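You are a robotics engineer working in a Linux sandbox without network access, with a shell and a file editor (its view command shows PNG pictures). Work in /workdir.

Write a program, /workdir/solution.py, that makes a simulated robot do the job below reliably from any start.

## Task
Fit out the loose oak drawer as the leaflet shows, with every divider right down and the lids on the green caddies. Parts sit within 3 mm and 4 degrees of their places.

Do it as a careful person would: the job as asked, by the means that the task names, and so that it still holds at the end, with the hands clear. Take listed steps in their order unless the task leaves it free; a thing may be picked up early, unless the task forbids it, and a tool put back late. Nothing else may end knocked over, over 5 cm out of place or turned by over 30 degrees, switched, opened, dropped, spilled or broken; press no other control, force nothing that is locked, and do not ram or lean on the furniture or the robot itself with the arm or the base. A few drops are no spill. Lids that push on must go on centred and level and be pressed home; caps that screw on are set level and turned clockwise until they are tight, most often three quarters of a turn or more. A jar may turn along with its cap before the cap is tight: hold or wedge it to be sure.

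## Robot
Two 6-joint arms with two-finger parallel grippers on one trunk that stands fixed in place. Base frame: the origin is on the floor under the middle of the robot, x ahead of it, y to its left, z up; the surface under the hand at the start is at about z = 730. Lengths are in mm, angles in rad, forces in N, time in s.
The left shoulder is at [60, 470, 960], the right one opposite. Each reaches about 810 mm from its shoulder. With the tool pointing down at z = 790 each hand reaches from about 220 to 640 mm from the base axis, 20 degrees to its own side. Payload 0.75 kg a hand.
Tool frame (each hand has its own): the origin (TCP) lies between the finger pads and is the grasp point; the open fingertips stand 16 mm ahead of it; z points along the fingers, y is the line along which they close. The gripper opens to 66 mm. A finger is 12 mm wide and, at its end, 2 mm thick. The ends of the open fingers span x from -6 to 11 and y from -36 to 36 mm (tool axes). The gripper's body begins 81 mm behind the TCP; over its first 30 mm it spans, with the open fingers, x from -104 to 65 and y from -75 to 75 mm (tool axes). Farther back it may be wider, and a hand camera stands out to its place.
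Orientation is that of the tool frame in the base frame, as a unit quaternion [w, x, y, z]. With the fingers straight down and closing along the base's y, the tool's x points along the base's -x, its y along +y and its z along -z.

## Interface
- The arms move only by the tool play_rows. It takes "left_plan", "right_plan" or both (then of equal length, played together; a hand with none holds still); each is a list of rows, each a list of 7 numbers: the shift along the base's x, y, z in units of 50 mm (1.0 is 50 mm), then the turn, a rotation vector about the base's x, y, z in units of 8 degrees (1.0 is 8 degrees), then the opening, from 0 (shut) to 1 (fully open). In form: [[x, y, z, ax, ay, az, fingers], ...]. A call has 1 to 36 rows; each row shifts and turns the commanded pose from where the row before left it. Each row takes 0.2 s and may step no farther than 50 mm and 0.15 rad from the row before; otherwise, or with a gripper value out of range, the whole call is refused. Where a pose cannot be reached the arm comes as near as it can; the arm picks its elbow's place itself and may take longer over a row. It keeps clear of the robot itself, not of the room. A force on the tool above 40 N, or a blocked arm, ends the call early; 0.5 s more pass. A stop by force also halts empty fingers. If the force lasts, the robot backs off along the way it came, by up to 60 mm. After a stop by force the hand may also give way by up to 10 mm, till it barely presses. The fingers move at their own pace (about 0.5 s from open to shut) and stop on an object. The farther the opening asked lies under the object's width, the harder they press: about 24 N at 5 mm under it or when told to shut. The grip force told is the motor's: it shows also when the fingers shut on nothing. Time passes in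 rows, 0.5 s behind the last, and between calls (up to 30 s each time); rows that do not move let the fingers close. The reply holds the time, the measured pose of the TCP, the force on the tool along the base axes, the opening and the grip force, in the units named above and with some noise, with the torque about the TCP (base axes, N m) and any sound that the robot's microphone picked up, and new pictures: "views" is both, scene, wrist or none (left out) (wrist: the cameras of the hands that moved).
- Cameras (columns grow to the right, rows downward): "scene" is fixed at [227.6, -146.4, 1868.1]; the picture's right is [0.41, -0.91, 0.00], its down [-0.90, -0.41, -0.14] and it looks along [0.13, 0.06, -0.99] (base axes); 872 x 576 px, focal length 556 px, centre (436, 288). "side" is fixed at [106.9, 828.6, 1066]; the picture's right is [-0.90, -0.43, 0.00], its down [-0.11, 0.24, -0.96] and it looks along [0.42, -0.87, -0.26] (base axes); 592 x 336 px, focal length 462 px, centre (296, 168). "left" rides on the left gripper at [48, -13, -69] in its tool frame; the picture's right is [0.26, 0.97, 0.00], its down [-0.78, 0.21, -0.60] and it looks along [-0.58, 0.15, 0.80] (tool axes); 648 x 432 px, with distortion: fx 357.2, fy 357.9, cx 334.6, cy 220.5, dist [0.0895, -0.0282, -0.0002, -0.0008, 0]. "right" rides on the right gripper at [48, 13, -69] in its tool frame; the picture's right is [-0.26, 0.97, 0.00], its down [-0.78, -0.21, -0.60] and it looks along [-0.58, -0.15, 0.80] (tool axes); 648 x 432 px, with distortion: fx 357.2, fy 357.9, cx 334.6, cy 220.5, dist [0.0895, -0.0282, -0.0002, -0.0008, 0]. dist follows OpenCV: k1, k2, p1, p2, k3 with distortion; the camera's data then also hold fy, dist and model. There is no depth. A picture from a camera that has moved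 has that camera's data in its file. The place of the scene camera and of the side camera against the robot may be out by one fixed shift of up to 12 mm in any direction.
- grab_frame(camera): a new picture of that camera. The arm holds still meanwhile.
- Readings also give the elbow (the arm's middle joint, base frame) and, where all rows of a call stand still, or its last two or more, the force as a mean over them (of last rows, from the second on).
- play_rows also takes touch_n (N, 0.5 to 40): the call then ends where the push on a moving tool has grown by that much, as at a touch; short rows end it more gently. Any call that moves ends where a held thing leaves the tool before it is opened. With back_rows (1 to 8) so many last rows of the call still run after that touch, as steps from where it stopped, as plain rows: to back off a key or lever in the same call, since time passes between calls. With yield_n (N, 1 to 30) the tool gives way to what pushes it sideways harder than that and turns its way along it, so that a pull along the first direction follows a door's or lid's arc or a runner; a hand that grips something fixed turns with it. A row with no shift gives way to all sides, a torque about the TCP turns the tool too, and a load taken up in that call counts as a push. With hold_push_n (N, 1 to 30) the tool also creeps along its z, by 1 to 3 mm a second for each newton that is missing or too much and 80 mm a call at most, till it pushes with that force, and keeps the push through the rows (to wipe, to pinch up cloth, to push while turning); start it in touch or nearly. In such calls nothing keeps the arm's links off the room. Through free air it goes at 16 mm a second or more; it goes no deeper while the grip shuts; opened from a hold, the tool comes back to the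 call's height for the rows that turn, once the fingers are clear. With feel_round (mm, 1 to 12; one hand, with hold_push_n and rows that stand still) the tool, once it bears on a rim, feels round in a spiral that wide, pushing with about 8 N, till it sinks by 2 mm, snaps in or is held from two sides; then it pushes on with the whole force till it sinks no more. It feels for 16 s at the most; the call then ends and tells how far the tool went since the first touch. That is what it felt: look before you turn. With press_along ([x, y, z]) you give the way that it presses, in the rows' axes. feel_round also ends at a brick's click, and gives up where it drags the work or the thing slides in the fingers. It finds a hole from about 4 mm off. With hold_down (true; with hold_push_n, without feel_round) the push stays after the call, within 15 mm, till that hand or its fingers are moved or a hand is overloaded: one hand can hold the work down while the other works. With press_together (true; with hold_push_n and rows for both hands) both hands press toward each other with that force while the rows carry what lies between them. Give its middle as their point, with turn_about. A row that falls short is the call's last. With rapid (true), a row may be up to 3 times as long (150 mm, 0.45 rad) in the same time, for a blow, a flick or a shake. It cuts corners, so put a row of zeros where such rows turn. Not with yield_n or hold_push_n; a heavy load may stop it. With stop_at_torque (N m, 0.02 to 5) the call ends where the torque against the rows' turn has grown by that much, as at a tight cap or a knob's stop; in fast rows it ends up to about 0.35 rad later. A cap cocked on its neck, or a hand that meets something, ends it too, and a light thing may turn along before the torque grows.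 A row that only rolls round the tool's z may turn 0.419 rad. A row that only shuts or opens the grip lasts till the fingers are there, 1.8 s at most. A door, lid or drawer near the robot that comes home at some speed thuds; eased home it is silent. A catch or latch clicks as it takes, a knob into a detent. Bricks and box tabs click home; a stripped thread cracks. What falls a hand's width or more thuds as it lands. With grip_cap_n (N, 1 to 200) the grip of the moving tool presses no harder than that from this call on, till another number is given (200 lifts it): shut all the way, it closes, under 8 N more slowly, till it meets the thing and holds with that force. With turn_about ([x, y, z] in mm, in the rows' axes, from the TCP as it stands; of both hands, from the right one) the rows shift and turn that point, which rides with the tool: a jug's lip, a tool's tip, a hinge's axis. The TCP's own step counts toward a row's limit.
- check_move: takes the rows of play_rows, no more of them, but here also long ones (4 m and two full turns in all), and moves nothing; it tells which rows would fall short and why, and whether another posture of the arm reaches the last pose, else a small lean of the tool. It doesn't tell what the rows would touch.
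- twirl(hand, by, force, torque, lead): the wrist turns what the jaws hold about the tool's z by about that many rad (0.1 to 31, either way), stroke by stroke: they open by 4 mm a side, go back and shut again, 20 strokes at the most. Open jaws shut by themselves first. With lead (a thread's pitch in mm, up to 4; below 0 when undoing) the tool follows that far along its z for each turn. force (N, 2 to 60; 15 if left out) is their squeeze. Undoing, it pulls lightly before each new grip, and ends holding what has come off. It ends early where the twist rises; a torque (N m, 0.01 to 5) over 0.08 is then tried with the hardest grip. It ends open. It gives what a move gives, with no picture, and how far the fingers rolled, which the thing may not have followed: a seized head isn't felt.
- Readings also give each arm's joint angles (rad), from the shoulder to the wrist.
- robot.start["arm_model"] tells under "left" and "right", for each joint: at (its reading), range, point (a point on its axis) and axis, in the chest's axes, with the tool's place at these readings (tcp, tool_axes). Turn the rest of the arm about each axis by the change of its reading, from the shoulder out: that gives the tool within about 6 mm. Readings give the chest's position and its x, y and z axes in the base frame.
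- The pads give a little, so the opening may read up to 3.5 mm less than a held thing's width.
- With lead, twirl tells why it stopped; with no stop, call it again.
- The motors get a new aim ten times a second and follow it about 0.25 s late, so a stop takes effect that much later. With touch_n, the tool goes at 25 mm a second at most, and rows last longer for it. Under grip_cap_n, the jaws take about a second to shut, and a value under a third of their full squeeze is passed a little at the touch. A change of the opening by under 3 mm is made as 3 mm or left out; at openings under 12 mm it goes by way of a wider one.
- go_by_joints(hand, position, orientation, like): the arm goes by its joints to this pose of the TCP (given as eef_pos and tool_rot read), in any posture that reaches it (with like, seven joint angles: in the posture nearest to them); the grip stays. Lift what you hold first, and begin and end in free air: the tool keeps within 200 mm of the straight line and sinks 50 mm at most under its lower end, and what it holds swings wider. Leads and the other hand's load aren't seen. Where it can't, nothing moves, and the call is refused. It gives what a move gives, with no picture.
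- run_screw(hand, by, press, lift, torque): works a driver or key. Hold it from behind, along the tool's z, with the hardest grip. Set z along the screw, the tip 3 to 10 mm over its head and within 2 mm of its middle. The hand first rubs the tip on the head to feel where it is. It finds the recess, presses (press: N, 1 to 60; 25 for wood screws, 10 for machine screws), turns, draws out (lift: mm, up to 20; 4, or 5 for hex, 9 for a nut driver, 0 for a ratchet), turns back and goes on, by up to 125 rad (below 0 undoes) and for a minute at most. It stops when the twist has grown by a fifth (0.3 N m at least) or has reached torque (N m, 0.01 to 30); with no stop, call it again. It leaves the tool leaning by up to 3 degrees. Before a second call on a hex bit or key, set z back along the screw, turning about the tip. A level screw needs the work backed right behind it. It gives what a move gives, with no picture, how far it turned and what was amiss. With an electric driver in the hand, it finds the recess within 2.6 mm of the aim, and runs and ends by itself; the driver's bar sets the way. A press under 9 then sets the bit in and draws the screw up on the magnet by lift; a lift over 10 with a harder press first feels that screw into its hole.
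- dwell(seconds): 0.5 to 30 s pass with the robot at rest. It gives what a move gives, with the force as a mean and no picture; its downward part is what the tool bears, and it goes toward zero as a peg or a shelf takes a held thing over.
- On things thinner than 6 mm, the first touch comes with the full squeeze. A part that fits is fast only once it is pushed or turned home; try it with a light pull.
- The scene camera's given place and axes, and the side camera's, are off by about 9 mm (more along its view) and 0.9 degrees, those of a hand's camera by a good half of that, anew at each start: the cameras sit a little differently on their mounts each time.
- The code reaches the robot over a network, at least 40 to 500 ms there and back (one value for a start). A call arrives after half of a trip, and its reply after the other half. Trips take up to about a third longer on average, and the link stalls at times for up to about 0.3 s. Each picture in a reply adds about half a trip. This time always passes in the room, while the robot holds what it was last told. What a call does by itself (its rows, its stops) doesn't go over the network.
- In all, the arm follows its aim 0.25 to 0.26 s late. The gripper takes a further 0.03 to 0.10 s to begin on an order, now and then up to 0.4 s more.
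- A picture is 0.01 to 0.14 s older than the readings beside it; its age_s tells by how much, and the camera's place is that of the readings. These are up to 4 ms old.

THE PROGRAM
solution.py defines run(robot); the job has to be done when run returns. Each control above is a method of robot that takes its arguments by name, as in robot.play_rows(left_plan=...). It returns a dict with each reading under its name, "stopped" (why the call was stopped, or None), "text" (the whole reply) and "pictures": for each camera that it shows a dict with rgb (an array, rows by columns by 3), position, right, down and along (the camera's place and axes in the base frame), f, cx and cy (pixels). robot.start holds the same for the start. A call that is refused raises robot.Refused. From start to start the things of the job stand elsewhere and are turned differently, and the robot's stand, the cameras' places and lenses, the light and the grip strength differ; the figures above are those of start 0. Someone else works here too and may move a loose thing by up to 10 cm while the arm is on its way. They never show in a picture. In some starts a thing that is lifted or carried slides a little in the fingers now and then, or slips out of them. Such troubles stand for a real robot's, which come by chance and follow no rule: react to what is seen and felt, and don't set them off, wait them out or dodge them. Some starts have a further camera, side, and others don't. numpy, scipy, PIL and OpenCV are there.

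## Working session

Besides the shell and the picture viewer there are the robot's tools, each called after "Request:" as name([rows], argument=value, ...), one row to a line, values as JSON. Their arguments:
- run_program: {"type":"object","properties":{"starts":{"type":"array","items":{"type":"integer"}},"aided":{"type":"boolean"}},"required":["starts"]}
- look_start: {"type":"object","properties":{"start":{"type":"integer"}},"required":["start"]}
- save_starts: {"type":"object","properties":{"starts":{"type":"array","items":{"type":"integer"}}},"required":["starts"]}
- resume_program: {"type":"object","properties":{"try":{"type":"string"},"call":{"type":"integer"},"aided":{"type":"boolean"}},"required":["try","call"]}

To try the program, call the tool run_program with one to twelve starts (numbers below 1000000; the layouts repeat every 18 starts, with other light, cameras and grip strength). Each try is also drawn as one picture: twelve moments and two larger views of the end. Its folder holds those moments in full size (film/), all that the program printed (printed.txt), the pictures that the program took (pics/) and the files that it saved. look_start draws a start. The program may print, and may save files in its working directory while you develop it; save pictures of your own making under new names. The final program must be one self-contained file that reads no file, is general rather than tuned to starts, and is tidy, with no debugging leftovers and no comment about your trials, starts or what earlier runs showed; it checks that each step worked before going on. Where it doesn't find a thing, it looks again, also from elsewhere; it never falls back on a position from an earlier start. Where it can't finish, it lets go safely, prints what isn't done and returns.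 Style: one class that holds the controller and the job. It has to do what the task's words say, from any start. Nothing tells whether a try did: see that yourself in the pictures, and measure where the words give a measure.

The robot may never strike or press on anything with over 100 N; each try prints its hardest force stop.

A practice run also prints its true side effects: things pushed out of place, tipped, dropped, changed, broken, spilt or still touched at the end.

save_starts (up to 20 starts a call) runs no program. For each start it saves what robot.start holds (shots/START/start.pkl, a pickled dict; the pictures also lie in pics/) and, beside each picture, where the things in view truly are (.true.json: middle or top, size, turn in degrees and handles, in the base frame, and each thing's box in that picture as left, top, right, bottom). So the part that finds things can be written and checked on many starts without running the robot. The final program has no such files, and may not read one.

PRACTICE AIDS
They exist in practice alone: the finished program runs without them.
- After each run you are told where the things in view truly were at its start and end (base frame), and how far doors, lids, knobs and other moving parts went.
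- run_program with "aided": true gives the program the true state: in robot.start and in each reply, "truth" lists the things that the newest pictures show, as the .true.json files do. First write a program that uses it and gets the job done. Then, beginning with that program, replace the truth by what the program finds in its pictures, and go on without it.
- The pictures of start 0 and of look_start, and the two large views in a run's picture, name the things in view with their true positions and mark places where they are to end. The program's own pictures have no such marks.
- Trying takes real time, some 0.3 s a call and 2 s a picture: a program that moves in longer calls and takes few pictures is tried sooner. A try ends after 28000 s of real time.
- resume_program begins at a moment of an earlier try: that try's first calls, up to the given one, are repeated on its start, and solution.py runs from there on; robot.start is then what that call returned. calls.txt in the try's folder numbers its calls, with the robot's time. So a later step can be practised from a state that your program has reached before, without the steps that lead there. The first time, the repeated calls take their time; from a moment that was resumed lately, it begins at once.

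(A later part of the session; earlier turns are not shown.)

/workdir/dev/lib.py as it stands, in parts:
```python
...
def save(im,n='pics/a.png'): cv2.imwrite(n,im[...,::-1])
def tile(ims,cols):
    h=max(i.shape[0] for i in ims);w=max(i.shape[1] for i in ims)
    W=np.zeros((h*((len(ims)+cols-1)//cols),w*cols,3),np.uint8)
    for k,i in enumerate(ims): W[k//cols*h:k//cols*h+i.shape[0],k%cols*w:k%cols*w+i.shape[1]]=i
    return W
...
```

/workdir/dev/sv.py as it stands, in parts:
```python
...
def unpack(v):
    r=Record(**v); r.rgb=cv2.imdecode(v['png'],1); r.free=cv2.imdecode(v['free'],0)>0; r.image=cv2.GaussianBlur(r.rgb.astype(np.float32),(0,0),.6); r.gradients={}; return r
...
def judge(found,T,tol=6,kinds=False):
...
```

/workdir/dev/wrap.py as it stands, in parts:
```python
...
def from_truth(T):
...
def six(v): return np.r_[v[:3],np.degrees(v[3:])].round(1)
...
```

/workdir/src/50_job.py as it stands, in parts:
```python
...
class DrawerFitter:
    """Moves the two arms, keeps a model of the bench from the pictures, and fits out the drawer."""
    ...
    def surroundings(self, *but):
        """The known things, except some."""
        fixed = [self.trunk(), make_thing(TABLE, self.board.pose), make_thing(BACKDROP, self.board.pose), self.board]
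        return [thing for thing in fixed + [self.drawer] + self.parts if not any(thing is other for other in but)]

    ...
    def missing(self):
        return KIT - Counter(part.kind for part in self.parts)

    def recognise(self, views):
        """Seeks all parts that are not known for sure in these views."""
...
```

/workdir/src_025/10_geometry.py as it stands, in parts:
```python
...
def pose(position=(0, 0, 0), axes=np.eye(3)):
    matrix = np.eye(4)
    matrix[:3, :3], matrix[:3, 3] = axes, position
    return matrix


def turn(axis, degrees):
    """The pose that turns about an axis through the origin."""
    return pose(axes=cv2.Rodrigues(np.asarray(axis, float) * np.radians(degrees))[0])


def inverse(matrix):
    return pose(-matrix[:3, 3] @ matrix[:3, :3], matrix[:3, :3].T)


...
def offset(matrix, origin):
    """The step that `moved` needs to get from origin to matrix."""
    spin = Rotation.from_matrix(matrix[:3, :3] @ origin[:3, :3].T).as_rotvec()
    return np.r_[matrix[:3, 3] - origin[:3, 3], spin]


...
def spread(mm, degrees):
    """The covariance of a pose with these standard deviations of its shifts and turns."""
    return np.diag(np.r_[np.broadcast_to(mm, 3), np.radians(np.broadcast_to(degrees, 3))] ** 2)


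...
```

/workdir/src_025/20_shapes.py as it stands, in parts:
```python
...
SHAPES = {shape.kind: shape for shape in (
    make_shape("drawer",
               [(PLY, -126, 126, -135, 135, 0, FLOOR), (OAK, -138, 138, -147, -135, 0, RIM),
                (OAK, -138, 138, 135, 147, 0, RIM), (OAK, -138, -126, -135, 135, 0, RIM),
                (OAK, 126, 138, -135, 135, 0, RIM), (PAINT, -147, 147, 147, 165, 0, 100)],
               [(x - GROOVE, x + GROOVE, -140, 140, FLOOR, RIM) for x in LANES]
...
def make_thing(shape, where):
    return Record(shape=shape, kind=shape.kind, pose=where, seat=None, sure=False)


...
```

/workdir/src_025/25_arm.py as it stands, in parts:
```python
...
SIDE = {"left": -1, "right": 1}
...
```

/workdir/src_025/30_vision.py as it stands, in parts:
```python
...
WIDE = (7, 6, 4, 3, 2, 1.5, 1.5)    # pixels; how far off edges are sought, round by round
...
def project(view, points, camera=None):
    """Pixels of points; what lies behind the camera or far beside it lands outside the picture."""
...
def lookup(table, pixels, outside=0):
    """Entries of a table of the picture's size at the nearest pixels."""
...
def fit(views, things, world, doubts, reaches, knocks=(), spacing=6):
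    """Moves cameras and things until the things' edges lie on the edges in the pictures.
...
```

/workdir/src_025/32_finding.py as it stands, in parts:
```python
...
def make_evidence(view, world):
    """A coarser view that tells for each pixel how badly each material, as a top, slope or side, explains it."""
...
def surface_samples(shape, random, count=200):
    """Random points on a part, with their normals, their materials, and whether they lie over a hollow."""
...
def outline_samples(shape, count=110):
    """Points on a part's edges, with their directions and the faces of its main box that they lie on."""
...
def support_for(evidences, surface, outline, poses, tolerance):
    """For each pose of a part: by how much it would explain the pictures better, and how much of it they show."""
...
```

```bash
cd /workdir && cat src/35_planning.py; cat dev/wrap.py dev/x0.py dev/sv.py dev/rc_hook.py dev/ed.py dev/mk.py
```

```text
# ---------------------------------------------------------------- grasps and routes

HAND_OVER_COST, SLIDE_COST = 2.5, 2.5


def holds_on(shape):
    """The boxes by which a part can be pinched, each with the axis across the pads, a way for the fingers to come
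    in, how deep they reach, a cost, and how much wider than the box they may open."""
    def holds(box, across, ways, depth, cost=0.0, twist=0, spare=FULL_OPENING):
        return [Record(box=box, across=across, inward=way, depth=depth, cost=cost, twist=turn(Z, twist), spare=spare)
                for way in ways if way @ across == 0]

    body, any_way = shape.solids[0], (X, -X, Y, -Y, Z, -Z)
    if shape.kind == "lid":
        found = [holds(body, Y, any_way, 12, 4, twist) for twist in (0, 90)]
        found += [holds(shape.solids[-1], Y, [-Z], 13, twist % 90 / 150, twist) for twist in (0, 45, 90, 135)]
    elif shape.kind.endswith("caddy"):
        found = [holds(body, Y, any_way, 12, 0, twist) for twist in (0, 90)]
        found += [holds(corners((-27, 27, 22, 27, -29, 29)), Y, [-Z], 18, 0.3, twist) for twist in (0, 90, 180, 270)]
    else:
        found = [holds(body, Y, any_way, 18), holds(body, Z, (Y, -Y), 6.5, 1.5)]
        if shape.kind == "short divider":
            found += [holds(body, Y, any_way, 12, 0.5), holds(body, Y, any_way, 8, 3)]
        middles, (z, *_) = zip(*NOTCHES[shape.kind])
        ends = np.sort([*body[:, 0], *np.add(middles, GROOVE), *np.subtract(middles, GROOVE)]).reshape(-1, 2)
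        found += [holds(corners((*tooth, -4, 4, z - 8, z + 8)), X, (Y, -Y), depth, cost, spare=7)    # by a notch
                  for tooth in ends if np.ptp(tooth) < 56 for depth, cost in ((6.5, 4), (4, 6))]
    return sum(found, [])


def grasps_on(shape):
    """The ways to pinch a part: the tool's pose in the part's frame, the width between the pads and a cost."""
    grasps, itself, is_divider = [], [obstacle(shape.boxes, np.eye(4))], shape.kind in NOTCHES
    for hold in holds_on(shape):
        along = np.cross(hold.across, hold.inward)
        width, height, length = np.ptp(hold.box, axis=0) @ np.abs([hold.across, hold.inward, along]).T
        depth, room = min(hold.depth, height + 3), int(length / 2 - 14)
        by_notch, is_knob = hold.spare < FULL_OPENING, shape.kind == "lid" and width < 20
        shifts = np.linspace(-room, room, 5 + 2 * (room // 55)) if length > 60 else (-2, 0, 2) if by_notch else [0]
        leans = (0, -6, 6, -14, 14, -24, 24) if by_notch else (0, -12, 12, -24, 24, -34, 34, -45, 45)
        for shift, lean, side in itertools.product(shifts, leans, (-1, 1)):
            sine, cosine = np.sin(np.radians(lean)), np.cos(np.radians(lean))
            approach = hold.inward * cosine + along * sine
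            pad = hold.box.mean(0) + along * shift + hold.inward * (depth - height / 2 - 4 * cosine - 5 * abs(sine))
            axes = np.c_[np.cross(side * hold.across, approach), side * hold.across, approach]
            tool = hold.twist @ pose(pad - (TIP - 4) * approach - 2 * axes[:, 0], axes)
            patch = pad + block((-6, 0, 6), (-1, 1), [0]) @ [along, hold.across * (width / 2 - 1), hold.inward]
            on_wood = ((patch[:, None] >= shape.boxes[:, 0]) & (patch[:, None] <= shape.boxes[:, 1])).all(2).any(1)
            fingers_clear = is_knob or clearance(place(tool, hand_points(width + 2)), itself) > 0.5
            if (on_wood.all() or not is_divider or by_notch) and fingers_clear and (
                    clearance(place(tool, PALM_POINTS), itself) > 7):
                cost = hold.cost + (shift / 90) ** 2 + (lean / 40) ** 2
                grasps.append(Record(pose=tool, width=width, depth=depth, cost=cost, spare=hold.spare,
                                     plain=lean in (0, -34, 34) and cost < 3.2 and depth > 11.5 + is_divider))
    return grasps


def lined_up(grasp, miss, share=0.0):
    """A part's pose in the tool's frame when the tool is off its grasp by `miss`; the pads leave only a share
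    of what lies across them."""
    return inverse(grasp.pose @ moved(np.eye(4), offset(miss, np.eye(4)) * np.resize([1, share], 6)))


def stance_cost(arm, tool, opening, obstacles):
    """What it costs to have the hand there, coming from behind it or from above."""
    cost = strain(arm, tool)
    if cost == np.inf or tool[2, 2] > -0.6 or strain(arm, pose(20 * Z) @ tool) == np.inf:
        return np.inf
    room = clearance(place(tool, hand_points(opening)), obstacles, 6)
    if room < 0.8:
        return np.inf
    behind = np.r_[place(tool, PALM_POINTS), place(tool @ pose(-30 * Z), hand_points(opening))]
    room_behind = clearance(behind, obstacles, 15)
    return np.inf if room_behind < 4 else cost + (1 - room / 6) ** 2 + 2 * (1 - room_behind / 15) ** 2


def askew(part, grasp, roll, yaw):
    """A grasp on a divider's faces with the hand turned off them, so that the closing fingers right the part.
    Gives the tool's pose in the part's frame and the room that the part takes between the pads."""
    mouth = pose((TIP - grasp.depth) * Z)
    tool = grasp.pose @ mouth @ turn(X, roll) @ turn(Z, yaw) @ inverse(mouth)
    points = place(inverse(tool), part.shape.skin)
    across = points[(np.abs(points[:, 0] - 2) < 7 + 0.45 * (TIP - points[:, 2])) & (points[:, 2] < TIP + 2), 1]
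    return tool @ pose(Y * (across.min() + across.max()) / 2), np.ptp(across)


def ways_to_pick(arms, part, grasps, obstacles, rough=False):
    """For each hand and grasp that can take the part: the cost, the tool's pose on the part and the opening."""
    ways = {}
    for arm, (index, grasp) in itertools.product(arms.values(), enumerate(grasps)):
        nominal = part.pose @ grasp.pose
        if nominal[2, 2] > -0.2 or np.linalg.norm(span(arm, nominal)) > LONGEST + 140 * rough:
            continue
        skews = itertools.product((0, -14, 14, -26, 26, -36, 36, -45, 45), (0, -20, 20, -40, 40))
        best = Record(cost=np.inf)
        for roll, yaw in skews if rough and grasp.width == 8 else [(0, 0)]:
            extra = grasp.cost / 2 + bool(roll or yaw) * (1.5 + (roll / 25) ** 2 + (yaw / 25) ** 2)
            if extra > best.cost or np.linalg.norm(span(arm, nominal @ turn(X, roll) @ turn(Z, yaw))) > LONGEST + 10:
                continue
            tool, width = askew(part, grasp, roll, yaw) if roll or yaw else (grasp.pose, grasp.width)
            tested = part.pose @ tool @ pose(-3 * Z * (grasp.depth < 5))    # a shallow grasp may find its own depth
            for spare, risk in ((22, 0), (9, 0.7)):
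                opening = min(width + min(spare, grasp.spare), FULL_OPENING)
                cost = stance_cost(arm, tested, opening, obstacles) + extra + risk
                if cost < best.cost:
                    best = ways[arm.hand, index] = Record(cost=cost, tool=tool, opening=opening)
    return ways


def ways_to_put(arms, grasps, targets, obstacles):
    """For each hand and grasp that can bring the part to one of the target poses: the cost and that target."""
    ways = {}
    for arm, (index, grasp), target in itertools.product(arms.values(), enumerate(grasps), targets):
        cost = stance_cost(arm, target.pose @ grasp.pose, grasp.width + 8, obstacles) + grasp.cost
        if cost < ways.get((arm.hand, index), Record(cost=np.inf)).cost:
            ways[arm.hand, index] = Record(cost=cost, target=target)
    return ways


def fit_together(given, taken):
    """Whether two hands have room to hold a part by these two grasps at once."""
    if given.pose[:3, 2] @ taken.pose[:3, 2] > 0.75 and np.linalg.norm(given.pose[:3, 3] - taken.pose[:3, 3]) < 70:
        return False
    return clearance(place(taken.pose, hand_points(taken.width + 16)), [hand_obstacle(given.pose, given.width + 16)], 9) == 9


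def meeting(giver, given, taker, taken):
    """The pose in which a part can pass from one grasp to another, or None."""
    wrists = {arm.hand: place(grasp, -HAND * Z) for arm, grasp in ((giver, given), (taker, taken))}
    left = unit(wrists["left"] - wrists["right"])
    up = -given[:3, 2] - taken[:3, 2] + 0.05 * given[:3, 0]
    up = unit(up - left * (left @ up))
    level = inverse(pose((given[:3, 3] + taken[:3, 3]) / 2, np.c_[np.cross(left, up), left, up]))
    best, least = None, np.inf
    for ahead, yaw, pitch in itertools.product((330, 390), (0, -25, 25), (0, -25)):
        where = pose([ahead, 0, BOARD_TOP + 215]) @ turn(Z, yaw) @ turn(Y, pitch) @ level
        cost = (abs(yaw) + abs(pitch)) / 100
        for (arm, grasp), back in itertools.product(((giver, given), (taker, taken)), (0, 55)):
            cost += strain(arm, where @ grasp @ pose(-back * Z)) if cost < least else 0
        if cost < least:
            best, least = where, cost
    return best


def find_route(arms, grasps, starts, ends):
    """The cheapest series of holds (hand, grasp) that leads from a start to an end by hand-overs, and its cost."""
    def rest(hold):
        return ends[hold].cost if hold in ends else HAND_OVER_COST + cheapest[hold[0]]

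    cheapest = {hand: min([way.cost + HAND_OVER_COST * (hold[0] == hand) for hold, way in ends.items()] + [np.inf])
                for hand in arms}
    queue = sorted((way.cost + rest(hold), way.cost, (hold,)) for hold, way in starts.items())
    reached, tries = set(), 0
    while queue and ends and tries < 8000:
        total, cost, route = heapq.heappop(queue)
        hand, index = route[-1]
        if route[-1] in reached:
            continue
        if len(route) > 1:
            tries += 1
            giver, given, taken = arms[route[-2][0]], grasps[route[-2][1]], grasps[index]
            if not fit_together(given, taken) or meeting(giver, given.pose, arms[hand], taken.pose) is None:
                continue
        if route[-1] in ends:
            return route, total
        reached.add(route[-1])
        for hold in itertools.product([OTHER[hand]], range(len(grasps))):
            if hold in ends or grasps[hold[1]].plain and len(route) < 3:
                onward = cost + HAND_OVER_COST + (0 if hold in ends else grasps[hold[1]].cost / 2)
                heapq.heappush(queue, (onward + rest(hold), onward, route + (hold,)))
    return None, np.inf


# ======================= development wrapper (not part of the final program)
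import pickle as _pk, time as _tm, traceback as _tb, zlib as _zl, base64 as _b64
np.set_printoptions(linewidth=220, suppress=True, precision=1)
NAMES={'lane divider':'lane divider','one-slot divider':'one-slot divider','long walnut divider':'long divider','short walnut divider':'short divider','painted caddy':'green caddy','walnut caddy':'walnut caddy','caddy lid':'lid','loose oak drawer':'drawer','drawer kit board':'board'}
def from_truth(T):
    out=[]
    for x in T:
        if x['name'] not in NAMES: continue
        k=NAMES[x['name']]; P=pose(x['centre'])@turn(Z,x['yaw'])
        if k=='drawer': P=P@turn(Z,180)@pose([0,-23.5,-50])
        if k=='board': P=P@turn(Z,90)@pose([0,0,-2])
        if k=='lid': P=P@pose([0,0,-7.5])
        if x['tilt']>80: P=P@turn(X,90)
        t=make_thing(SHAPES[k],P); t.tilt=x['tilt']; t.seat=None; out.append(t)
    return out
def draw(view,things,world,scale=1.5,label=''):
    im=view.rgb.copy(); im[~view.free]=im[~view.free]//2+[40,0,40]
    im=cv2.resize(im,None,fx=scale,fy=scale,interpolation=cv2.INTER_CUBIC)
    for t in things:
        s=edge_samples(view,t,world,5)
        for u in (project(view,place(t.pose,s.points))+.5)*scale-.5: cv2.circle(im,tuple((u*16).round().astype(int)),12,(0,0,255),-1,cv2.LINE_AA,4)
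    cv2.putText(im,label,(4,14),0,.5,(255,255,0))
    return im
def six(v): return np.r_[v[:3],np.degrees(v[3:])].round(1)
class Spy:
    def __init__(s,robot): s.robot=robot; s.start=robot.start; s.Refused=robot.Refused; s.calls=[]; s.n=0
    def __getattr__(s,name):
        def f(**kw):
            r=getattr(s.robot,name)(**kw); s.n+=1
            q=dict(r)
            if q.get('pictures'): q['pictures']={c:{**p,'rgb':cv2.imencode('.png',np.asarray(p['rgb']))[1]} for c,p in q['pictures'].items()}
            s.calls.append((name,kw,q)); return r
        return f
class Dev(DrawerFitter):
    shots=0; quiet=False
    def note(s,*a):
        print('[%d t%.0f]'%(s.robot.n,s.reply['time']),*a,file=s.out,flush=True)
    def use_truth(s):
        T=from_truth(s.robot.start['truth'])
        s.board=[t for t in T if t.kind=='board'][0]; s.drawer=[t for t in T if t.kind=='drawer'][0]
        s.parts=[t for t in T if t.kind in s.grasps]; s.home=s.drawer.pose
        for p in s.parts: p.sure=True
    def look(s,arms,doubts=(),**kw):
        doubts=list(doubts); old=[t.pose for t,_ in doubts]; d0=s.drawer.pose
        views=super().look(arms,doubts,**kw)
        for v in views:
            s.shots+=1
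            s.note(' look#%d'%s.shots,v.arm.hand,'agree %.2f/%d'%(v.agree,v.seen),'cam',six(offset(v.pose,v.expected)),'drawer %.2f/%d'%(s.drawer.agree,s.drawer.seen),six(offset(s.drawer.pose,d0))[[0,1,5]])
            cv2.imwrite('v%03d.jpg'%s.shots,draw(v,[s.board,s.drawer]+[t for t,_ in doubts],s.surroundings(),1.5,str(s.shots))[...,::-1])
        for (t,_),o in zip(doubts,old): s.note('   ',t.kind,'%.2f/%d'%(t.agree,t.seen),'moved',six(offset(t.pose,o)),'sd',six(np.sqrt(np.diag(t.covariance))*10)/10)
        return views
    def true_misfit(s,kind,seat):
        T=from_truth(s.reply.get('truth') or []); dr=[t for t in T if t.kind=='drawer']; c=[t for t in T if t.kind==kind]
        if not dr or not c: return 'no truth'
        t=min(c,key=lambda t:np.linalg.norm(t.pose[:3,3]-(dr[0].pose@seat)[:3,3])); o=six(offset(inverse(dr[0].pose)@t.pose,seat)); n=len(t.shape.symmetries)
        return 'TRUE %s yaw %.1f tilt %.1f'%(o[:3],(o[5]+180/n)%(360/n)-180/n,t.tilt)
    def put_in(s,arm,seat,*a):
        s._seat=seat; p=arm.held; s.note('PUT',p.kind,arm.hand); r=super().put_in(arm,seat,*a)
        s.note('DONE',p.kind,'est',six(offset(p.seat,seat)) if p.seat is not None else None,s.true_misfit(p.kind,seat)); s._seat=None; return r
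    def measure_held(s,arm,*a,**k):
        r=super().measure_held(arm,*a,**k)
        if getattr(s,'_seat',None) is not None: s.note('    est',six(offset(inverse(s.drawer.pose)@arm.held.pose,s._seat)),s.true_misfit(arm.held.kind,s._seat),'grip',six(offset(arm.grip,inverse(arm.grasp.pose))))
        return r
    def sink(s,arm,seat,*a,**k):
        s.note('  sink',np.round(a,1),'from',six(offset(inverse(s.drawer.pose)@arm.held.pose,seat))); r=super().sink(arm,seat,*a,**k)
        s.note('  sunk to',six(offset(inverse(s.drawer.pose)@arm.held.pose,seat)),'cmd err',six(offset(s.tool(arm),tool_at(arm,arm.goal)))); return r
    def coax(s,arm,seat):
        s.note('  COAX',s.misfit(arm.held,seat)[[0,4],2]); super().coax(arm,seat); s.note('  coaxed',s.misfit(arm.held,seat)[[0,4],2])
    def learn_lag(s,arm,course,travelled):
        s.lags.append((s.robot.n,arm.hand,course,travelled,arm.aim-arm.joints,arm.joints)); super().learn_lag(arm,course,travelled)
    lags=[]
    def plan(s,kind,seat,*a):
        t=_tm.process_time(); p=super().plan(kind,seat,*a)
        s.note('PLAN',kind,seat[:2,3],'cost %.1f'%p.cost,*(('slide %.0f'%p.slide,p.route,p.part.pose[:3,3],'lean %.0f'%np.degrees(np.arccos(-(p.part.pose@p.way.tool)[2,2]))) if p.cost<np.inf else ()),'cpu %.1f'%(_tm.process_time()-t)); return p
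    def note_hold(s,arm,part,grasp,meant):
        s.note('  pinch miss',six(offset(inverse(part.pose@meant)@s.tool(arm),np.eye(4))),s.width(arm)); super().note_hold(arm,part,grasp,meant)
    def check_hold(s,arm):
        if abs(s.width(arm)+1.5-arm.grasp.width)>2: s.note('  hold',arm.hand,s.width(arm))
        super().check_hold(arm)
    def recognise(s,views):
        t=_tm.process_time(); old=[p for p in s.parts if p.sure]; super().recognise(views); T=from_truth(s.reply.get('truth') or [])
        s.note('RECOGNISE',len(views),'cpu %.0f'%(_tm.process_time()-t),' | '.join('%s%s %.0f,%.0f,%.0f t%.0f %.2f/%d%s'%(p.kind[:5],'' if p.sure else '?',*p.pose[:3,3],np.degrees(np.arccos(np.clip(p.pose[2,2],-1,1))),p.agree,p.seen,' m%.1f'%p.margin if p.margin<np.inf else '') for p in s.parts if not any(p is o for o in old) and (len(views)>1 or old)),dict(s.missing()))
        if len(views)==1: s.shots+=1; cv2.imwrite('v%03d.jpg'%s.shots,draw(views[0],[s.drawer]+s.parts,s.surroundings(),1.5,str(s.shots))[...,::-1])
    def attempt(s,*acts):
        def wrap(a):
            def f():
                try: a()
                except (Trouble,s.robot.Refused) as e: s.note('TROUBLE',e,'@',' '.join(x.name for x in _tb.extract_tb(e.__traceback__)[1:] if x.name not in('drive','play'))); s.troubles+=1; raise
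            return f
        if s.troubles>=s.MAXT: raise RuntimeError('too many troubles')
        return super().attempt(*map(wrap,acts))
    troubles=0; MAXT=6
    def fill(s,kind,seat):
        s.checkpoint('s%d'%(13-len(s.open_seats()))); return super().fill(kind,seat)
    def put_down(s,arm): s.note('PUTDOWN',arm.held.kind); super().put_down(arm)
    def slide_drawer(s,d): super().slide_drawer(d); s.note('SLID',round(d),'drawn %.0f yaw %.1f'%(s.drawn(),heading(s.drawer.pose)))
    def checkpoint(s,name):
        st={k:v for k,v in vars(s).items() if k in('arms','scene','board','drawer','parts','home','shots')}
        class P(_pk.Pickler):
            def persistent_id(_,o):
                for k,v in SHAPES.items():
                    if o is v: return k
                if isinstance(o,np.ndarray) and o.size>50000: return ('big',o.shape,o.dtype.str)
        with open('cp_%s_%d.pkl'%(name,s.robot.n),'wb') as f: P(f).dump(st)
    def restore(s,blob):
        import io
        class U(_pk.Unpickler):
            def persistent_load(_,k): return np.ones(k[1],k[2]) if isinstance(k,tuple) else SHAPES[k]
        st=U(io.BytesIO(_zl.decompress(_b64.b64decode(blob)))).load(); s.robot.n=CALL0
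        vars(s).update(st); s.sense(s.robot.start)
def run(robot):
    spy=Spy(robot); t0=_tm.time()
    if STATE:
        class Fake:
            pass
        spy.start=dict(robot.start); spy.start['pictures']={h:dict(right=X,down=Y,along=Z,position=0*Z,rgb=np.zeros((4,4,3),np.uint8),f=1,cx=1,cy=1) for h in SIDE}
    d=Dev(spy); d.out=open('out.txt','w')
    if STATE: d.restore(STATE)
    try: main(d)
    except Exception:
        print(_tb.format_exc()[-120:]); d.note(_tb.format_exc())
    finally:
        d.note('end, real %.0f s, cpu %.0f s, MB %d'%(_tm.time()-t0,_tm.process_time(),__import__('resource').getrusage(0).ru_maxrss/1e3)); _pk.dump((dict(robot.start),spy.calls),open('calls.pkl','wb')); _pk.dump(d.lags,open('lags.pkl','wb'))
def main(d):
    if STATE: d.attempt(d.fill_all,d.finish) or d.do_job()
    else: d.do_job()
exec(open('dev/lib.py').read())
import time,re
def unpack(v):
    r=Record(**v); r.rgb=cv2.imdecode(v['png'],1); r.free=cv2.imdecode(v['free'],0)>0; r.image=cv2.GaussianBlur(r.rgb.astype(np.float32),(0,0),.6); r.gradients={}; return r
def load_survey(run):
    S=pickle.load(open(glob.glob(f'runs/*_start{run}/survey.pkl')[-1] if str(run).isdigit() else f'runs/{run}/survey.pkl','rb'))
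    b=make_thing(SHAPES['board'],S['board']); d=make_thing(SHAPES['drawer'],S['drawer']); T=from_truth(S['truth'])
    M=b.pose@inverse([t for t in T if t.kind=='board'][0].pose)
    for t in T:
        t.pose=M@t.pose
        if t.tilt>80: t.pose=t.pose@turn(X,90)
    return [unpack(v) for v in S['views']],[make_thing(TABLE,b.pose),make_thing(BACKDROP,b.pose),b,d],T
def judge(found,T,tol=6,kinds=False):
    out=[]
    for f in found:
        same=[t for t in T if t.shape.bounds.tolist()==f.shape.bounds.tolist() and t.shape.materials[0]==f.shape.materials[0]]
        t=min(same,key=lambda t:np.linalg.norm(t.pose[:3,3]-f.pose[:3,3])); e=np.linalg.norm(t.pose[:3,3]-f.pose[:3,3])
        tl=np.degrees(np.arccos(np.clip(f.pose[2,2],-1,1))); ya=(heading(f.pose)-heading(t.pose)); p=90 if 'div' not in f.kind else 360 if kinds and f.kind!='long divider' else 180; ya=(ya+p/2)%p-p/2
        tt=t.tilt
        if 'div' in f.kind and not kinds: tl=min(tl,180-tl); tt=min(tt,180-tt)
        ok=e<tol and abs(ya)<tol+1 and abs(tl-tt)<1.6*tol and (not kinds or t.kind==f.kind)
        q='%.1f'%(f.support/f.shown)+('/%.2f/%d'%(f.agree,f.seen) if hasattr(f,'agree') else '')+('/m%.1f'%f.margin if getattr(f,'margin',np.inf)<np.inf else '')+('' if getattr(f,'sure',1) else '?')
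        out.append(q if ok else '<%s e%.0f y%.0f t%.0f/%d q%s/%d>'%(f.kind[:7],e,ya,tl,t.tilt,q,f.shown))
    return ' '.join(out)
KINDS=['lane divider']*3+['long divider']+['green caddy']*2+['walnut caddy']*2+['lid']*2+['short divider']*2
# hook for replay.py: also dumps the inputs of each recognise() call -> cases/rc_RUN.pkl ; FIRST=1 stops after the first survey
rcases=[]; _rc=Dev.recognise; _pool=[]
def _pv(v):
    for o,k in _pool:
        if o is v: return k
    _pool.append((v,dict(png=cv2.imencode('.png',v.rgb)[1],free=cv2.imencode('.png',v.free.astype(np.uint8))[1]))); return _pool[-1][1]
def rc(s,views):
    if len(views)>1:
        rcases.append(dict(call=s.robot.n,truth=s.reply.get('truth'),start_truth=start['truth'],world=[pack(t) for t in [s.board,s.drawer]+[p for p in s.parts if p.sure]],
          views=[dict({k:copy.deepcopy(x) for k,x in vars(v).items() if k not in('arm','rgb','image','free','gradients')},**_pv(v)) for v in views]))
        pickle.dump(rcases,open('/workdir/cases/rc_%s.pkl'%sys.argv[1],'wb'))
    else: _pool.clear()
    _rc(s,views)
Dev.recognise=rc
if os.environ.get('FIRST'):
    def _stop(s,*a): os._exit(0)
    Dev.fill_all=_stop
import re
def sub(f,a,b):
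    f='/workdir/'+f; s=open(f).read(); assert s.count(a)==1,(f,s.count(a),a); open(f,'w').write(s.replace(a,b))
def method(name,new,f='src/50_job.py',ind='    '):
    """replace a method (or top level function with ind='') by new text"""
    f='/workdir/'+f; s=open(f).read()
    m=re.search(r'^%sdef %s\(.*?(?=^%s(def |# ---|class )|^[A-Za-z#]|\Z)'%(ind,name,ind),s,re.S|re.M); assert m,name
    tail=re.search(r'\n*$',m[0])[0]
    open(f,'w').write(s[:m.start()]+(new.strip('\n')+tail if new else '')+s[m.end():])
# usage: mk.py experiment [checkpoint.pkl]
import sys,glob,zlib,base64,re
s=''.join(open(f).read() for f in sorted(glob.glob('/workdir/src/*.py')))
s=s.split('\n\ndef run(robot)')[0]
s+=open('/workdir/dev/wrap.py').read()
if len(sys.argv)>2:
    s+='STATE=%r\nCALL0=%s\n'%(base64.b64encode(zlib.compress(open(sys.argv[2],'rb').read())).decode(),re.findall(r'_(\d+)\.pkl',sys.argv[2])[0])
else: s+='STATE=None\n'
s+=open('/workdir/dev/%s.py'%sys.argv[1]).read()
open('/workdir/solution.py','w').write(s); compile(s,'solution.py','exec')
```

```bash
cd /workdir && cat dev/lib.py; cat dev/replay.py | head -40; ls -la cases/rc_*; python3 - <<'E'
import pickle,glob
for f in sorted(glob.glob('cases/rc_*.pkl')):
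    try:
        C=pickle.load(open(f,'rb')); print(f,[(c['call'],len(c['views']),len(c['world'])) for c in C])
    except Exception as e: print(f,e)
E
```

```text
import os; os.environ["OMP_NUM_THREADS"]=os.environ["OPENBLAS_NUM_THREADS"]="1"
import glob,pickle,json,sys
for f in sorted(glob.glob('/workdir/src/*.py')): exec(compile(open(f).read(),f,'exec'))
np.set_printoptions(linewidth=200,suppress=True,precision=2)
def pics(run,tag=None):
    out=[]
    for e in pickle.load(open(f'runs/{run}/log.pkl','rb')):
        if (tag is None or e['tag']==tag) and e['rep'].get('pictures'):
            for c,p in e['rep']['pictures'].items(): out.append((c,p,e))
    return out
def save(im,n='pics/a.png'): cv2.imwrite(n,im[...,::-1])
def tile(ims,cols):
    h=max(i.shape[0] for i in ims);w=max(i.shape[1] for i in ims)
    W=np.zeros((h*((len(ims)+cols-1)//cols),w*cols,3),np.uint8)
    for k,i in enumerate(ims): W[k//cols*h:k//cols*h+i.shape[0],k%cols*w:k%cols*w+i.shape[1]]=i
    return W
def draw(view,things,world,scale=1.5,label=''):
    im=view.rgb.copy(); im[~view.free]=im[~view.free]//2+[40,0,40]
    im=cv2.resize(im,None,fx=scale,fy=scale,interpolation=cv2.INTER_CUBIC)
    for t in things:
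        s=edge_samples(view,t,world,4)
        for u in (project(view,place(t.pose,s.points))+.5)*scale-.5: cv2.circle(im,tuple((u*16).round().astype(int)),12,(0,0,255),-1,cv2.LINE_AA,4)
    cv2.putText(im,label,(4,14),0,.5,(255,255,0))
    return im
NAMES={'lane divider':'lane divider','one-slot divider':'one-slot divider','long walnut divider':'long divider','short walnut divider':'short divider','painted caddy':'green caddy','walnut caddy':'walnut caddy','caddy lid':'lid','loose oak drawer':'drawer','drawer kit board':'board'}
def from_truth(T):
    out=[]
    for x in T:
        if x['name'] not in NAMES: continue
        k=NAMES[x['name']]; P=pose(x['centre'])@turn(Z,x['yaw'])
        if k=='drawer': P=P@turn(Z,180)@pose([0,-23.5,-50])
        if k=='board': P=P@turn(Z,90)@pose([0,0,-2])
        if k=='lid': P=P@pose([0,0,-7.5])
        t=make_thing(SHAPES[k],P); t.tilt=x['tilt']; out.append(t)
    return out
def truth(s): return from_truth(json.load(open(f'shots/{s}/pics/000_scene.true.json'))['things'])
def toolread(rep,h):
    w,x,y,z=rep[h+'_tool_rot']; return pose(rep[h+'_eef_pos'],Rotation.from_quat([x,y,z,w]).as_matrix())
def plot(series,w=600,h=300,title=''):
    im=np.full((h,w,3),255,np.uint8); allx=np.concatenate([s[0] for s in series]); ally=np.concatenate([s[1] for s in series])
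    x0,x1,y0,y1=allx.min(),allx.max()+1e-9,ally.min(),ally.max()+1e-9
    cols=[(200,0,0),(0,130,0),(0,0,220),(200,130,0),(150,0,150),(0,150,150),(0,0,0)]
    for k,(x,y) in enumerate(series):
        p=np.c_[40+(np.array(x)-x0)/(x1-x0)*(w-50),h-20-(np.array(y)-y0)/(y1-y0)*(h-40)].astype(np.int32)
        cv2.polylines(im,[p],False,cols[k%7],1,cv2.LINE_AA)
        for u in p: cv2.circle(im,tuple(u),2,cols[k%7],-1)
    if y0<0<y1: y=int(h-20+y0/(y1-y0)*(h-40)); cv2.line(im,(40,y),(w,y),(180,180,180))
    for t,u in (('%.1f'%y1,(0,25)),('%.1f'%y0,(0,h-20)),('%.1f'%x0,(40,h-4)),('%.1f'%x1,(w-50,h-4)),(title,(100,14))): cv2.putText(im,t,u,0,.42,(0,0,0))
    return im
def six(v): return np.r_[v[:3],np.degrees(v[3:])].round(1)
def load_case(c):
    W=[]
    for w in c['world']: t=make_thing(SHAPES[w['kind']],w['pose'].copy()); t.seat=w['seat']; W.append(t)
    V=[]
    for v in c['views']:
        r=Record(**v); r.rgb=cv2.imdecode(v['png'],1); r.free=cv2.imdecode(v['free'],0)>0; r.image=cv2.GaussianBlur(r.rgb.astype(np.float32),(0,0),.6); r.gradients={}; V.append(r)
    return W,V,[make_thing(TABLE,W[0].pose),make_thing(BACKDROP,W[0].pose)]+W
# replay.py RUN : re-runs the run's program on its recorded replies, and dumps each look as a test case (cases/RUN.pkl)
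import os; os.environ["OMP_NUM_THREADS"]=os.environ["OPENBLAS_NUM_THREADS"]="1"
import sys,os,pickle,copy
R='/workdir/runs/'+sys.argv[1]
exec(compile(open(R+'/solution.py').read(),'solution.py','exec'))
start,calls=pickle.load(open(R+'/calls.pkl','rb'))
class Rep:
    class Refused(Exception): pass
    def __init__(s): s.start=start; s.k=0
    def __getattr__(s,name):
        def f(**kw):
            n,k,r=calls[s.k]; s.k+=1; assert n==name and set(k)==set(kw),(s.k,n,name)
            r=dict(r)
            if r.get('pictures'): r['pictures']={c:{**p,'rgb':cv2.imdecode(p['rgb'],1)} for c,p in r['pictures'].items()}
            return r
        return f
cases=[]; _hv=Dev.hand_views; _lk=Dev.look
def pack(t): return dict(kind=t.kind,pose=t.pose.copy(),seat=getattr(t,'seat',None))
def hv(s,arms):
    vs=_hv(s,arms); W=[s.board,s.drawer]+s.parts
    cases.append(dict(call=s.robot.n,truth=s.reply.get('truth'),world=[pack(t) for t in W],doubts=[([i for i,w in enumerate(W) if w is t][0],d) for t,d in s._d],
        held={h:(s.tool(a),[i for i,w in enumerate(W) if w is a.held][0]) for h,a in s.arms.items() if a.held},
        views=[dict({k:x for k,x in vars(v).items() if k not in('arm','rgb','image','free','gradients')},hand=v.arm.hand,png=cv2.imencode('.png',v.rgb)[1],free=cv2.imencode('.png',v.free.astype(np.uint8))[1]) for v in vs]))
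    return vs
def lk(s,arms,doubts=(),**kw): s._d=list(doubts); return _lk(s,arms,doubts,**kw)
Dev.hand_views=hv; Dev.look=lk
if len(sys.argv)>2: exec(open(sys.argv[2]).read())
os.makedirs('/workdir/cases',exist_ok=True); os.makedirs('/tmp/rp'+sys.argv[1],exist_ok=True); os.chdir('/tmp/rp'+sys.argv[1]); run(Rep())
pickle.dump(cases,open('/workdir/cases/%s.pkl'%sys.argv[1],'wb')); print(len(cases))
-rw-r--r-- 1 agent agent  5831916 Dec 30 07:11 cases/rc_024_start23.pkl
-rw-r--r-- 1 agent agent  6516871 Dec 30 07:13 cases/rc_024_start24.pkl
-rw-r--r-- 1 agent agent  6306938 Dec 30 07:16 cases/rc_024_start25.pkl
-rw-r--r-- 1 agent agent  5483803 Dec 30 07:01 cases/rc_025_start22.pkl
-rw-r--r-- 1 agent agent  5642459 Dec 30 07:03 cases/rc_025_start27.pkl
-rw-r--r-- 1 agent agent  6746338 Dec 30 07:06 cases/rc_025_start28.pkl
-rw-r--r-- 1 agent agent  5798879 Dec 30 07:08 cases/rc_025_start33.pkl
-rw-r--r-- 1 agent agent  6669516 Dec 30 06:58 cases/rc_026_start26.pkl
-rw-r--r-- 1 agent agent  7562321 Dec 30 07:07 cases/rc_026_start29.pkl
-rw-r--r-- 1 agent agent 17029345 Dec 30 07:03 cases/rc_026_start30.pkl
-rw-r--r-- 1 agent agent  7445860 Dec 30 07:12 cases/rc_026_start32.pkl
cases/rc_024_start23.pkl [(25, 11, 2), (29, 13, 12)]
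cases/rc_024_start24.pkl [(31, 14, 2), (35, 16, 12)]
cases/rc_024_start25.pkl [(31, 14, 2), (33, 15, 13)]
cases/rc_025_start22.pkl [(27, 12, 2), (29, 13, 13)]
cases/rc_025_start27.pkl [(21, 9, 2), (25, 11, 12), (27, 12, 13)]
cases/rc_025_start28.pkl [(27, 12, 2), (33, 15, 11), (35, 16, 13)]
cases/rc_025_start33.pkl [(31, 14, 2), (33, 15, 13)]
cases/rc_026_start26.pkl [(29, 13, 2), (33, 15, 12), (35, 16, 13)]
cases/rc_026_start29.pkl [(31, 14, 2), (33, 15, 13), (264, 2, 13), (266, 3, 13)]
cases/rc_026_start30.pkl [(31, 14, 2), (401, 2, 13), (497, 2, 13), (499, 3, 13), (501, 4, 13), (503, 5, 13), (510, 2, 13), (512, 3, 13), (514, 4, 13), (516, 5, 13), (524, 2, 13), (526, 3, 13), (528, 4, 13), (530, 5, 13), (535, 2, 13), (537, 3, 13), (539, 4, 13), (541, 5, 13)]
cases/rc_026_start32.pkl [(31, 14, 2), (35, 16, 12), (37, 17, 13), (39, 18, 13)]
```

```bash
cd /workdir && cat > dev/t47.py <<'E'
# t47.py RUN[:k] ... : re-runs recognise on saved cases
exec(open('dev/sv.py').read())
def bench(c):
    d=DrawerFitter.__new__(DrawerFitter); W=[]
    for w in c['world']:
        t=make_thing(SHAPES[w['kind']],w['pose'].copy()); t.seat=w['seat']; t.sure=True; W.append(t)
    d.board,d.drawer,*d.parts=W; d.arms={h:Record(errors=np.zeros(15)) for h in SIDE}
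    return d,[unpack(v) for v in c['views']]
def truth_of(c,d,first):
    T=from_truth(c['start_truth'] if first else c['truth'])
    T0=from_truth(c['start_truth'])
    M=d.board.pose@inverse([t for t in T0 if t.kind=='board'][0].pose)
    for t in T:
        t.pose=M@t.pose
        if t.tilt>80: t.pose=t.pose@turn(X,90)
    return T
if __name__=='__main__':
  for a in sys.argv[1:]:
    run,_,ks=a.partition(':'); C=pickle.load(open(f'cases/rc_{run}.pkl','rb'))
    for k in ([int(x) for x in ks.split(',')] if ks else [0]):
        c=C[k]; d,views=bench(c); n=len(d.parts); t=time.process_time(); d.recognise(views)
        print(run,k,'%.0fs'%(time.process_time()-t),judge(d.parts[n:],truth_of(c,d,c['call']<60),kinds=True),dict(d.missing()),flush=True)
E
timeout 500 python3 dev/t47.py 026_start26:0,1,2; grep RECOG runs/026_start26/out.txt | head -5
```

```text
026_start26 0 90s 3.2/0.89/175 2.8/0.92/77 3.3/0.89/354 2.3/0.93/118 <green c e1 y-1 t167/13 q2.6/0.77/118/21611> 1.6/0.87/198 3.5/0.92/554/m12.7 3.3/0.92/507/m10.1 4.0/0.93/208/m9.4 3.7/0.85/474/m9.4 4.2/0.97/153/m1.9? 1.2/0.92/113/m0.8? {}
026_start26 1 28s 3.9/0.97/249/m6.6 1.5/0.91/197/m2.2? {}
026_start26 2 17s 1.7/0.92/253/m3.6 {}
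[3 t10] RECOGNISE 1 cpu 18  {}
[29 t110] RECOGNISE 13 cpu 90 lid 584,-336,747 t0 0.89/175 | lid 359,-375,748 t3 0.92/77 | walnu 479,-220,768 t0 0.89/354 | walnu 686,-326,768 t0 0.93/118 | green 559,-455,765 t167 0.77/118 | green 377,-259,768 t0 0.87/198 | lane  503,332,759 t1 0.92/554 m12.7 | lane  503,387,759 t0 0.92/507 m10.1 | long  438,479,755 t1 0.93/208 m9.4 | one-s 505,277,759 t0 0.85/474 m9.4 | short? 616,-166,755 t0 0.97/153 m1.9 | short? 625,-262,759 t0 0.92/113 m0.8 {}
[33 t152] RECOGNISE 15 cpu 25 short 616,-165,755 t1 0.97/249 m6.6 | short? 625,-262,759 t0 0.91/197 m2.2 {}
[35 t183] RECOGNISE 16 cpu 19 short 625,-262,759 t0 0.92/253 m3.6 {}
[117 t400] RECOGNISE 1 cpu 3 lane ? 503,332,759 t1 0.98/53 m1.1 {}
```

```bash
cd /workdir && cat > dev/t48.py <<'E'
exec(open('dev/t47.py').read().split("if __name__")[0])
C=pickle.load(open('cases/rc_026_start26.pkl','rb')); c=C[1]; d,views=bench(c); views=views[:13]
g=[p for p in d.parts if p.kind=='green caddy' and p.pose[2,2]<0][0]
world=d.surroundings(g); ev=[make_evidence(v,world) for v in views]
for e in ev: e.near=np.ones_like(e.free)
rnd=np.random.default_rng(0); S,O=surface_samples(g.shape,rnd),outline_samples(g.shape)
poses=np.array([g.pose@f for f in (np.eye(4),turn(X,180),turn(X,90),turn(X,-90),turn(Y,90),turn(Y,-90))])
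print(support_for(ev,S,O,poses,1.5))
for k,e in enumerate(ev): print(k,support_for([e],S,O,poses,1.5))
for P in poses:
    t=make_thing(g.shape,P.copy()); fit(views,[t],world+[t],[(t,spread(2.5,4))],WIDE[1:],spacing=8); print('%.2f/%d'%(t.agree,t.seen),six(offset(t.pose,P)))
ims=[]
for v in views:
    u=project(v,g.pose[None,:3,3])[0]
    if lookup(v.free,u[None])[0]:
        r=int(v.focal[0]/np.linalg.norm(v.pose[:3,3]-g.pose[:3,3])*60)
        ims.append(cv2.resize(cv2.getRectSubPix(v.rgb,(2*r,2*r),tuple(u)),(200,200),interpolation=cv2.INTER_CUBIC))
save(tile(ims,4))
E
timeout 500 python3 dev/t48.py
```

```text
(array([27025.4 , 37545.47, 19645.96, 21451.72, 22372.84, 32166.25]), array([21789.93, 17916.02, 18599.75, 20445.27, 17203.86, 24684.84]))
0 (array([ 5136.31, 11189.88,  3362.91,  2773.39,  4028.94,  5679.71]), array([6304.97, 4606.4 , 4739.89, 5181.22, 4674.45, 5725.37]))
1 (array([0., 0., 0., 0., 0., 0.]), array([0., 0., 0., 0., 0., 0.]))
2 (array([0., 0., 0., 0., 0., 0.]), array([0., 0., 0., 0., 0., 0.]))
3 (array([0., 0., 0., 0., 0., 0.]), array([0., 0., 0., 0., 0., 0.]))
4 (array([0., 0., 0., 0., 0., 0.]), array([0., 0., 0., 0., 0., 0.]))
5 (array([0., 0., 0., 0., 0., 0.]), array([0., 0., 0., 0., 0., 0.]))
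6 (array([ 587.21, 1148.3 , 1329.17, 1436.77, 1907.85, 2403.68]), array([1408.68, 1523.71, 1651.88, 1515.51, 1178.49, 2213.68]))
7 (array([5140.2 , 5105.6 , 4382.08, 4641.89, 4208.6 , 6587.94]), array([3715.48, 3212.53, 3318.73, 3728.15, 2936.72, 5074.92]))
8 (array([10369.15,  7743.89,  6171.29,  6480.96,  7103.23, 10481.19]), array([4202.39, 3578.1 , 3697.91, 3776.16, 3532.56, 5414.66]))
9 (array([1925.47, 1768.69, 2164.81, 2252.36, 1971.06, 3632.14]), array([1524.82, 1504.36, 1431.77, 1471.27, 1262.03, 2531.26]))
10 (array([166.07, 276.05,  95.14,  54.39, 242.36, 411.1 ]), array([ 80.52,  11.8 ,  72.27, 158.57,  61.7 , 160.06]))
11 (array([0., 0., 0., 0., 0., 0.]), array([0., 0., 0., 0., 0., 0.]))
12 (array([ 3700.98, 10313.07,  2140.55,  3811.95,  2910.79,  2970.51]), array([4553.07, 3479.12, 3687.31, 4614.39, 3557.92, 3564.9 ]))
0.78/100 [-0.  -0.6  0.1 -1.  -0.   0. ]
0.86/130 [-0.  -0.4  0.1 -0.7 -0.   0.2]
0.51/138 [1.9 0.7 0.8 1.5 1.3 0.4]
0.65/96 [-1.7 -0.4  0.6 -0.6  5.1  1. ]
0.54/145 [ 0.9 -1.  -0.9  0.8  1.   1.7]
0.73/121 [ 0.8 -0.4 -0.2  2.6  1.   1.7]
```

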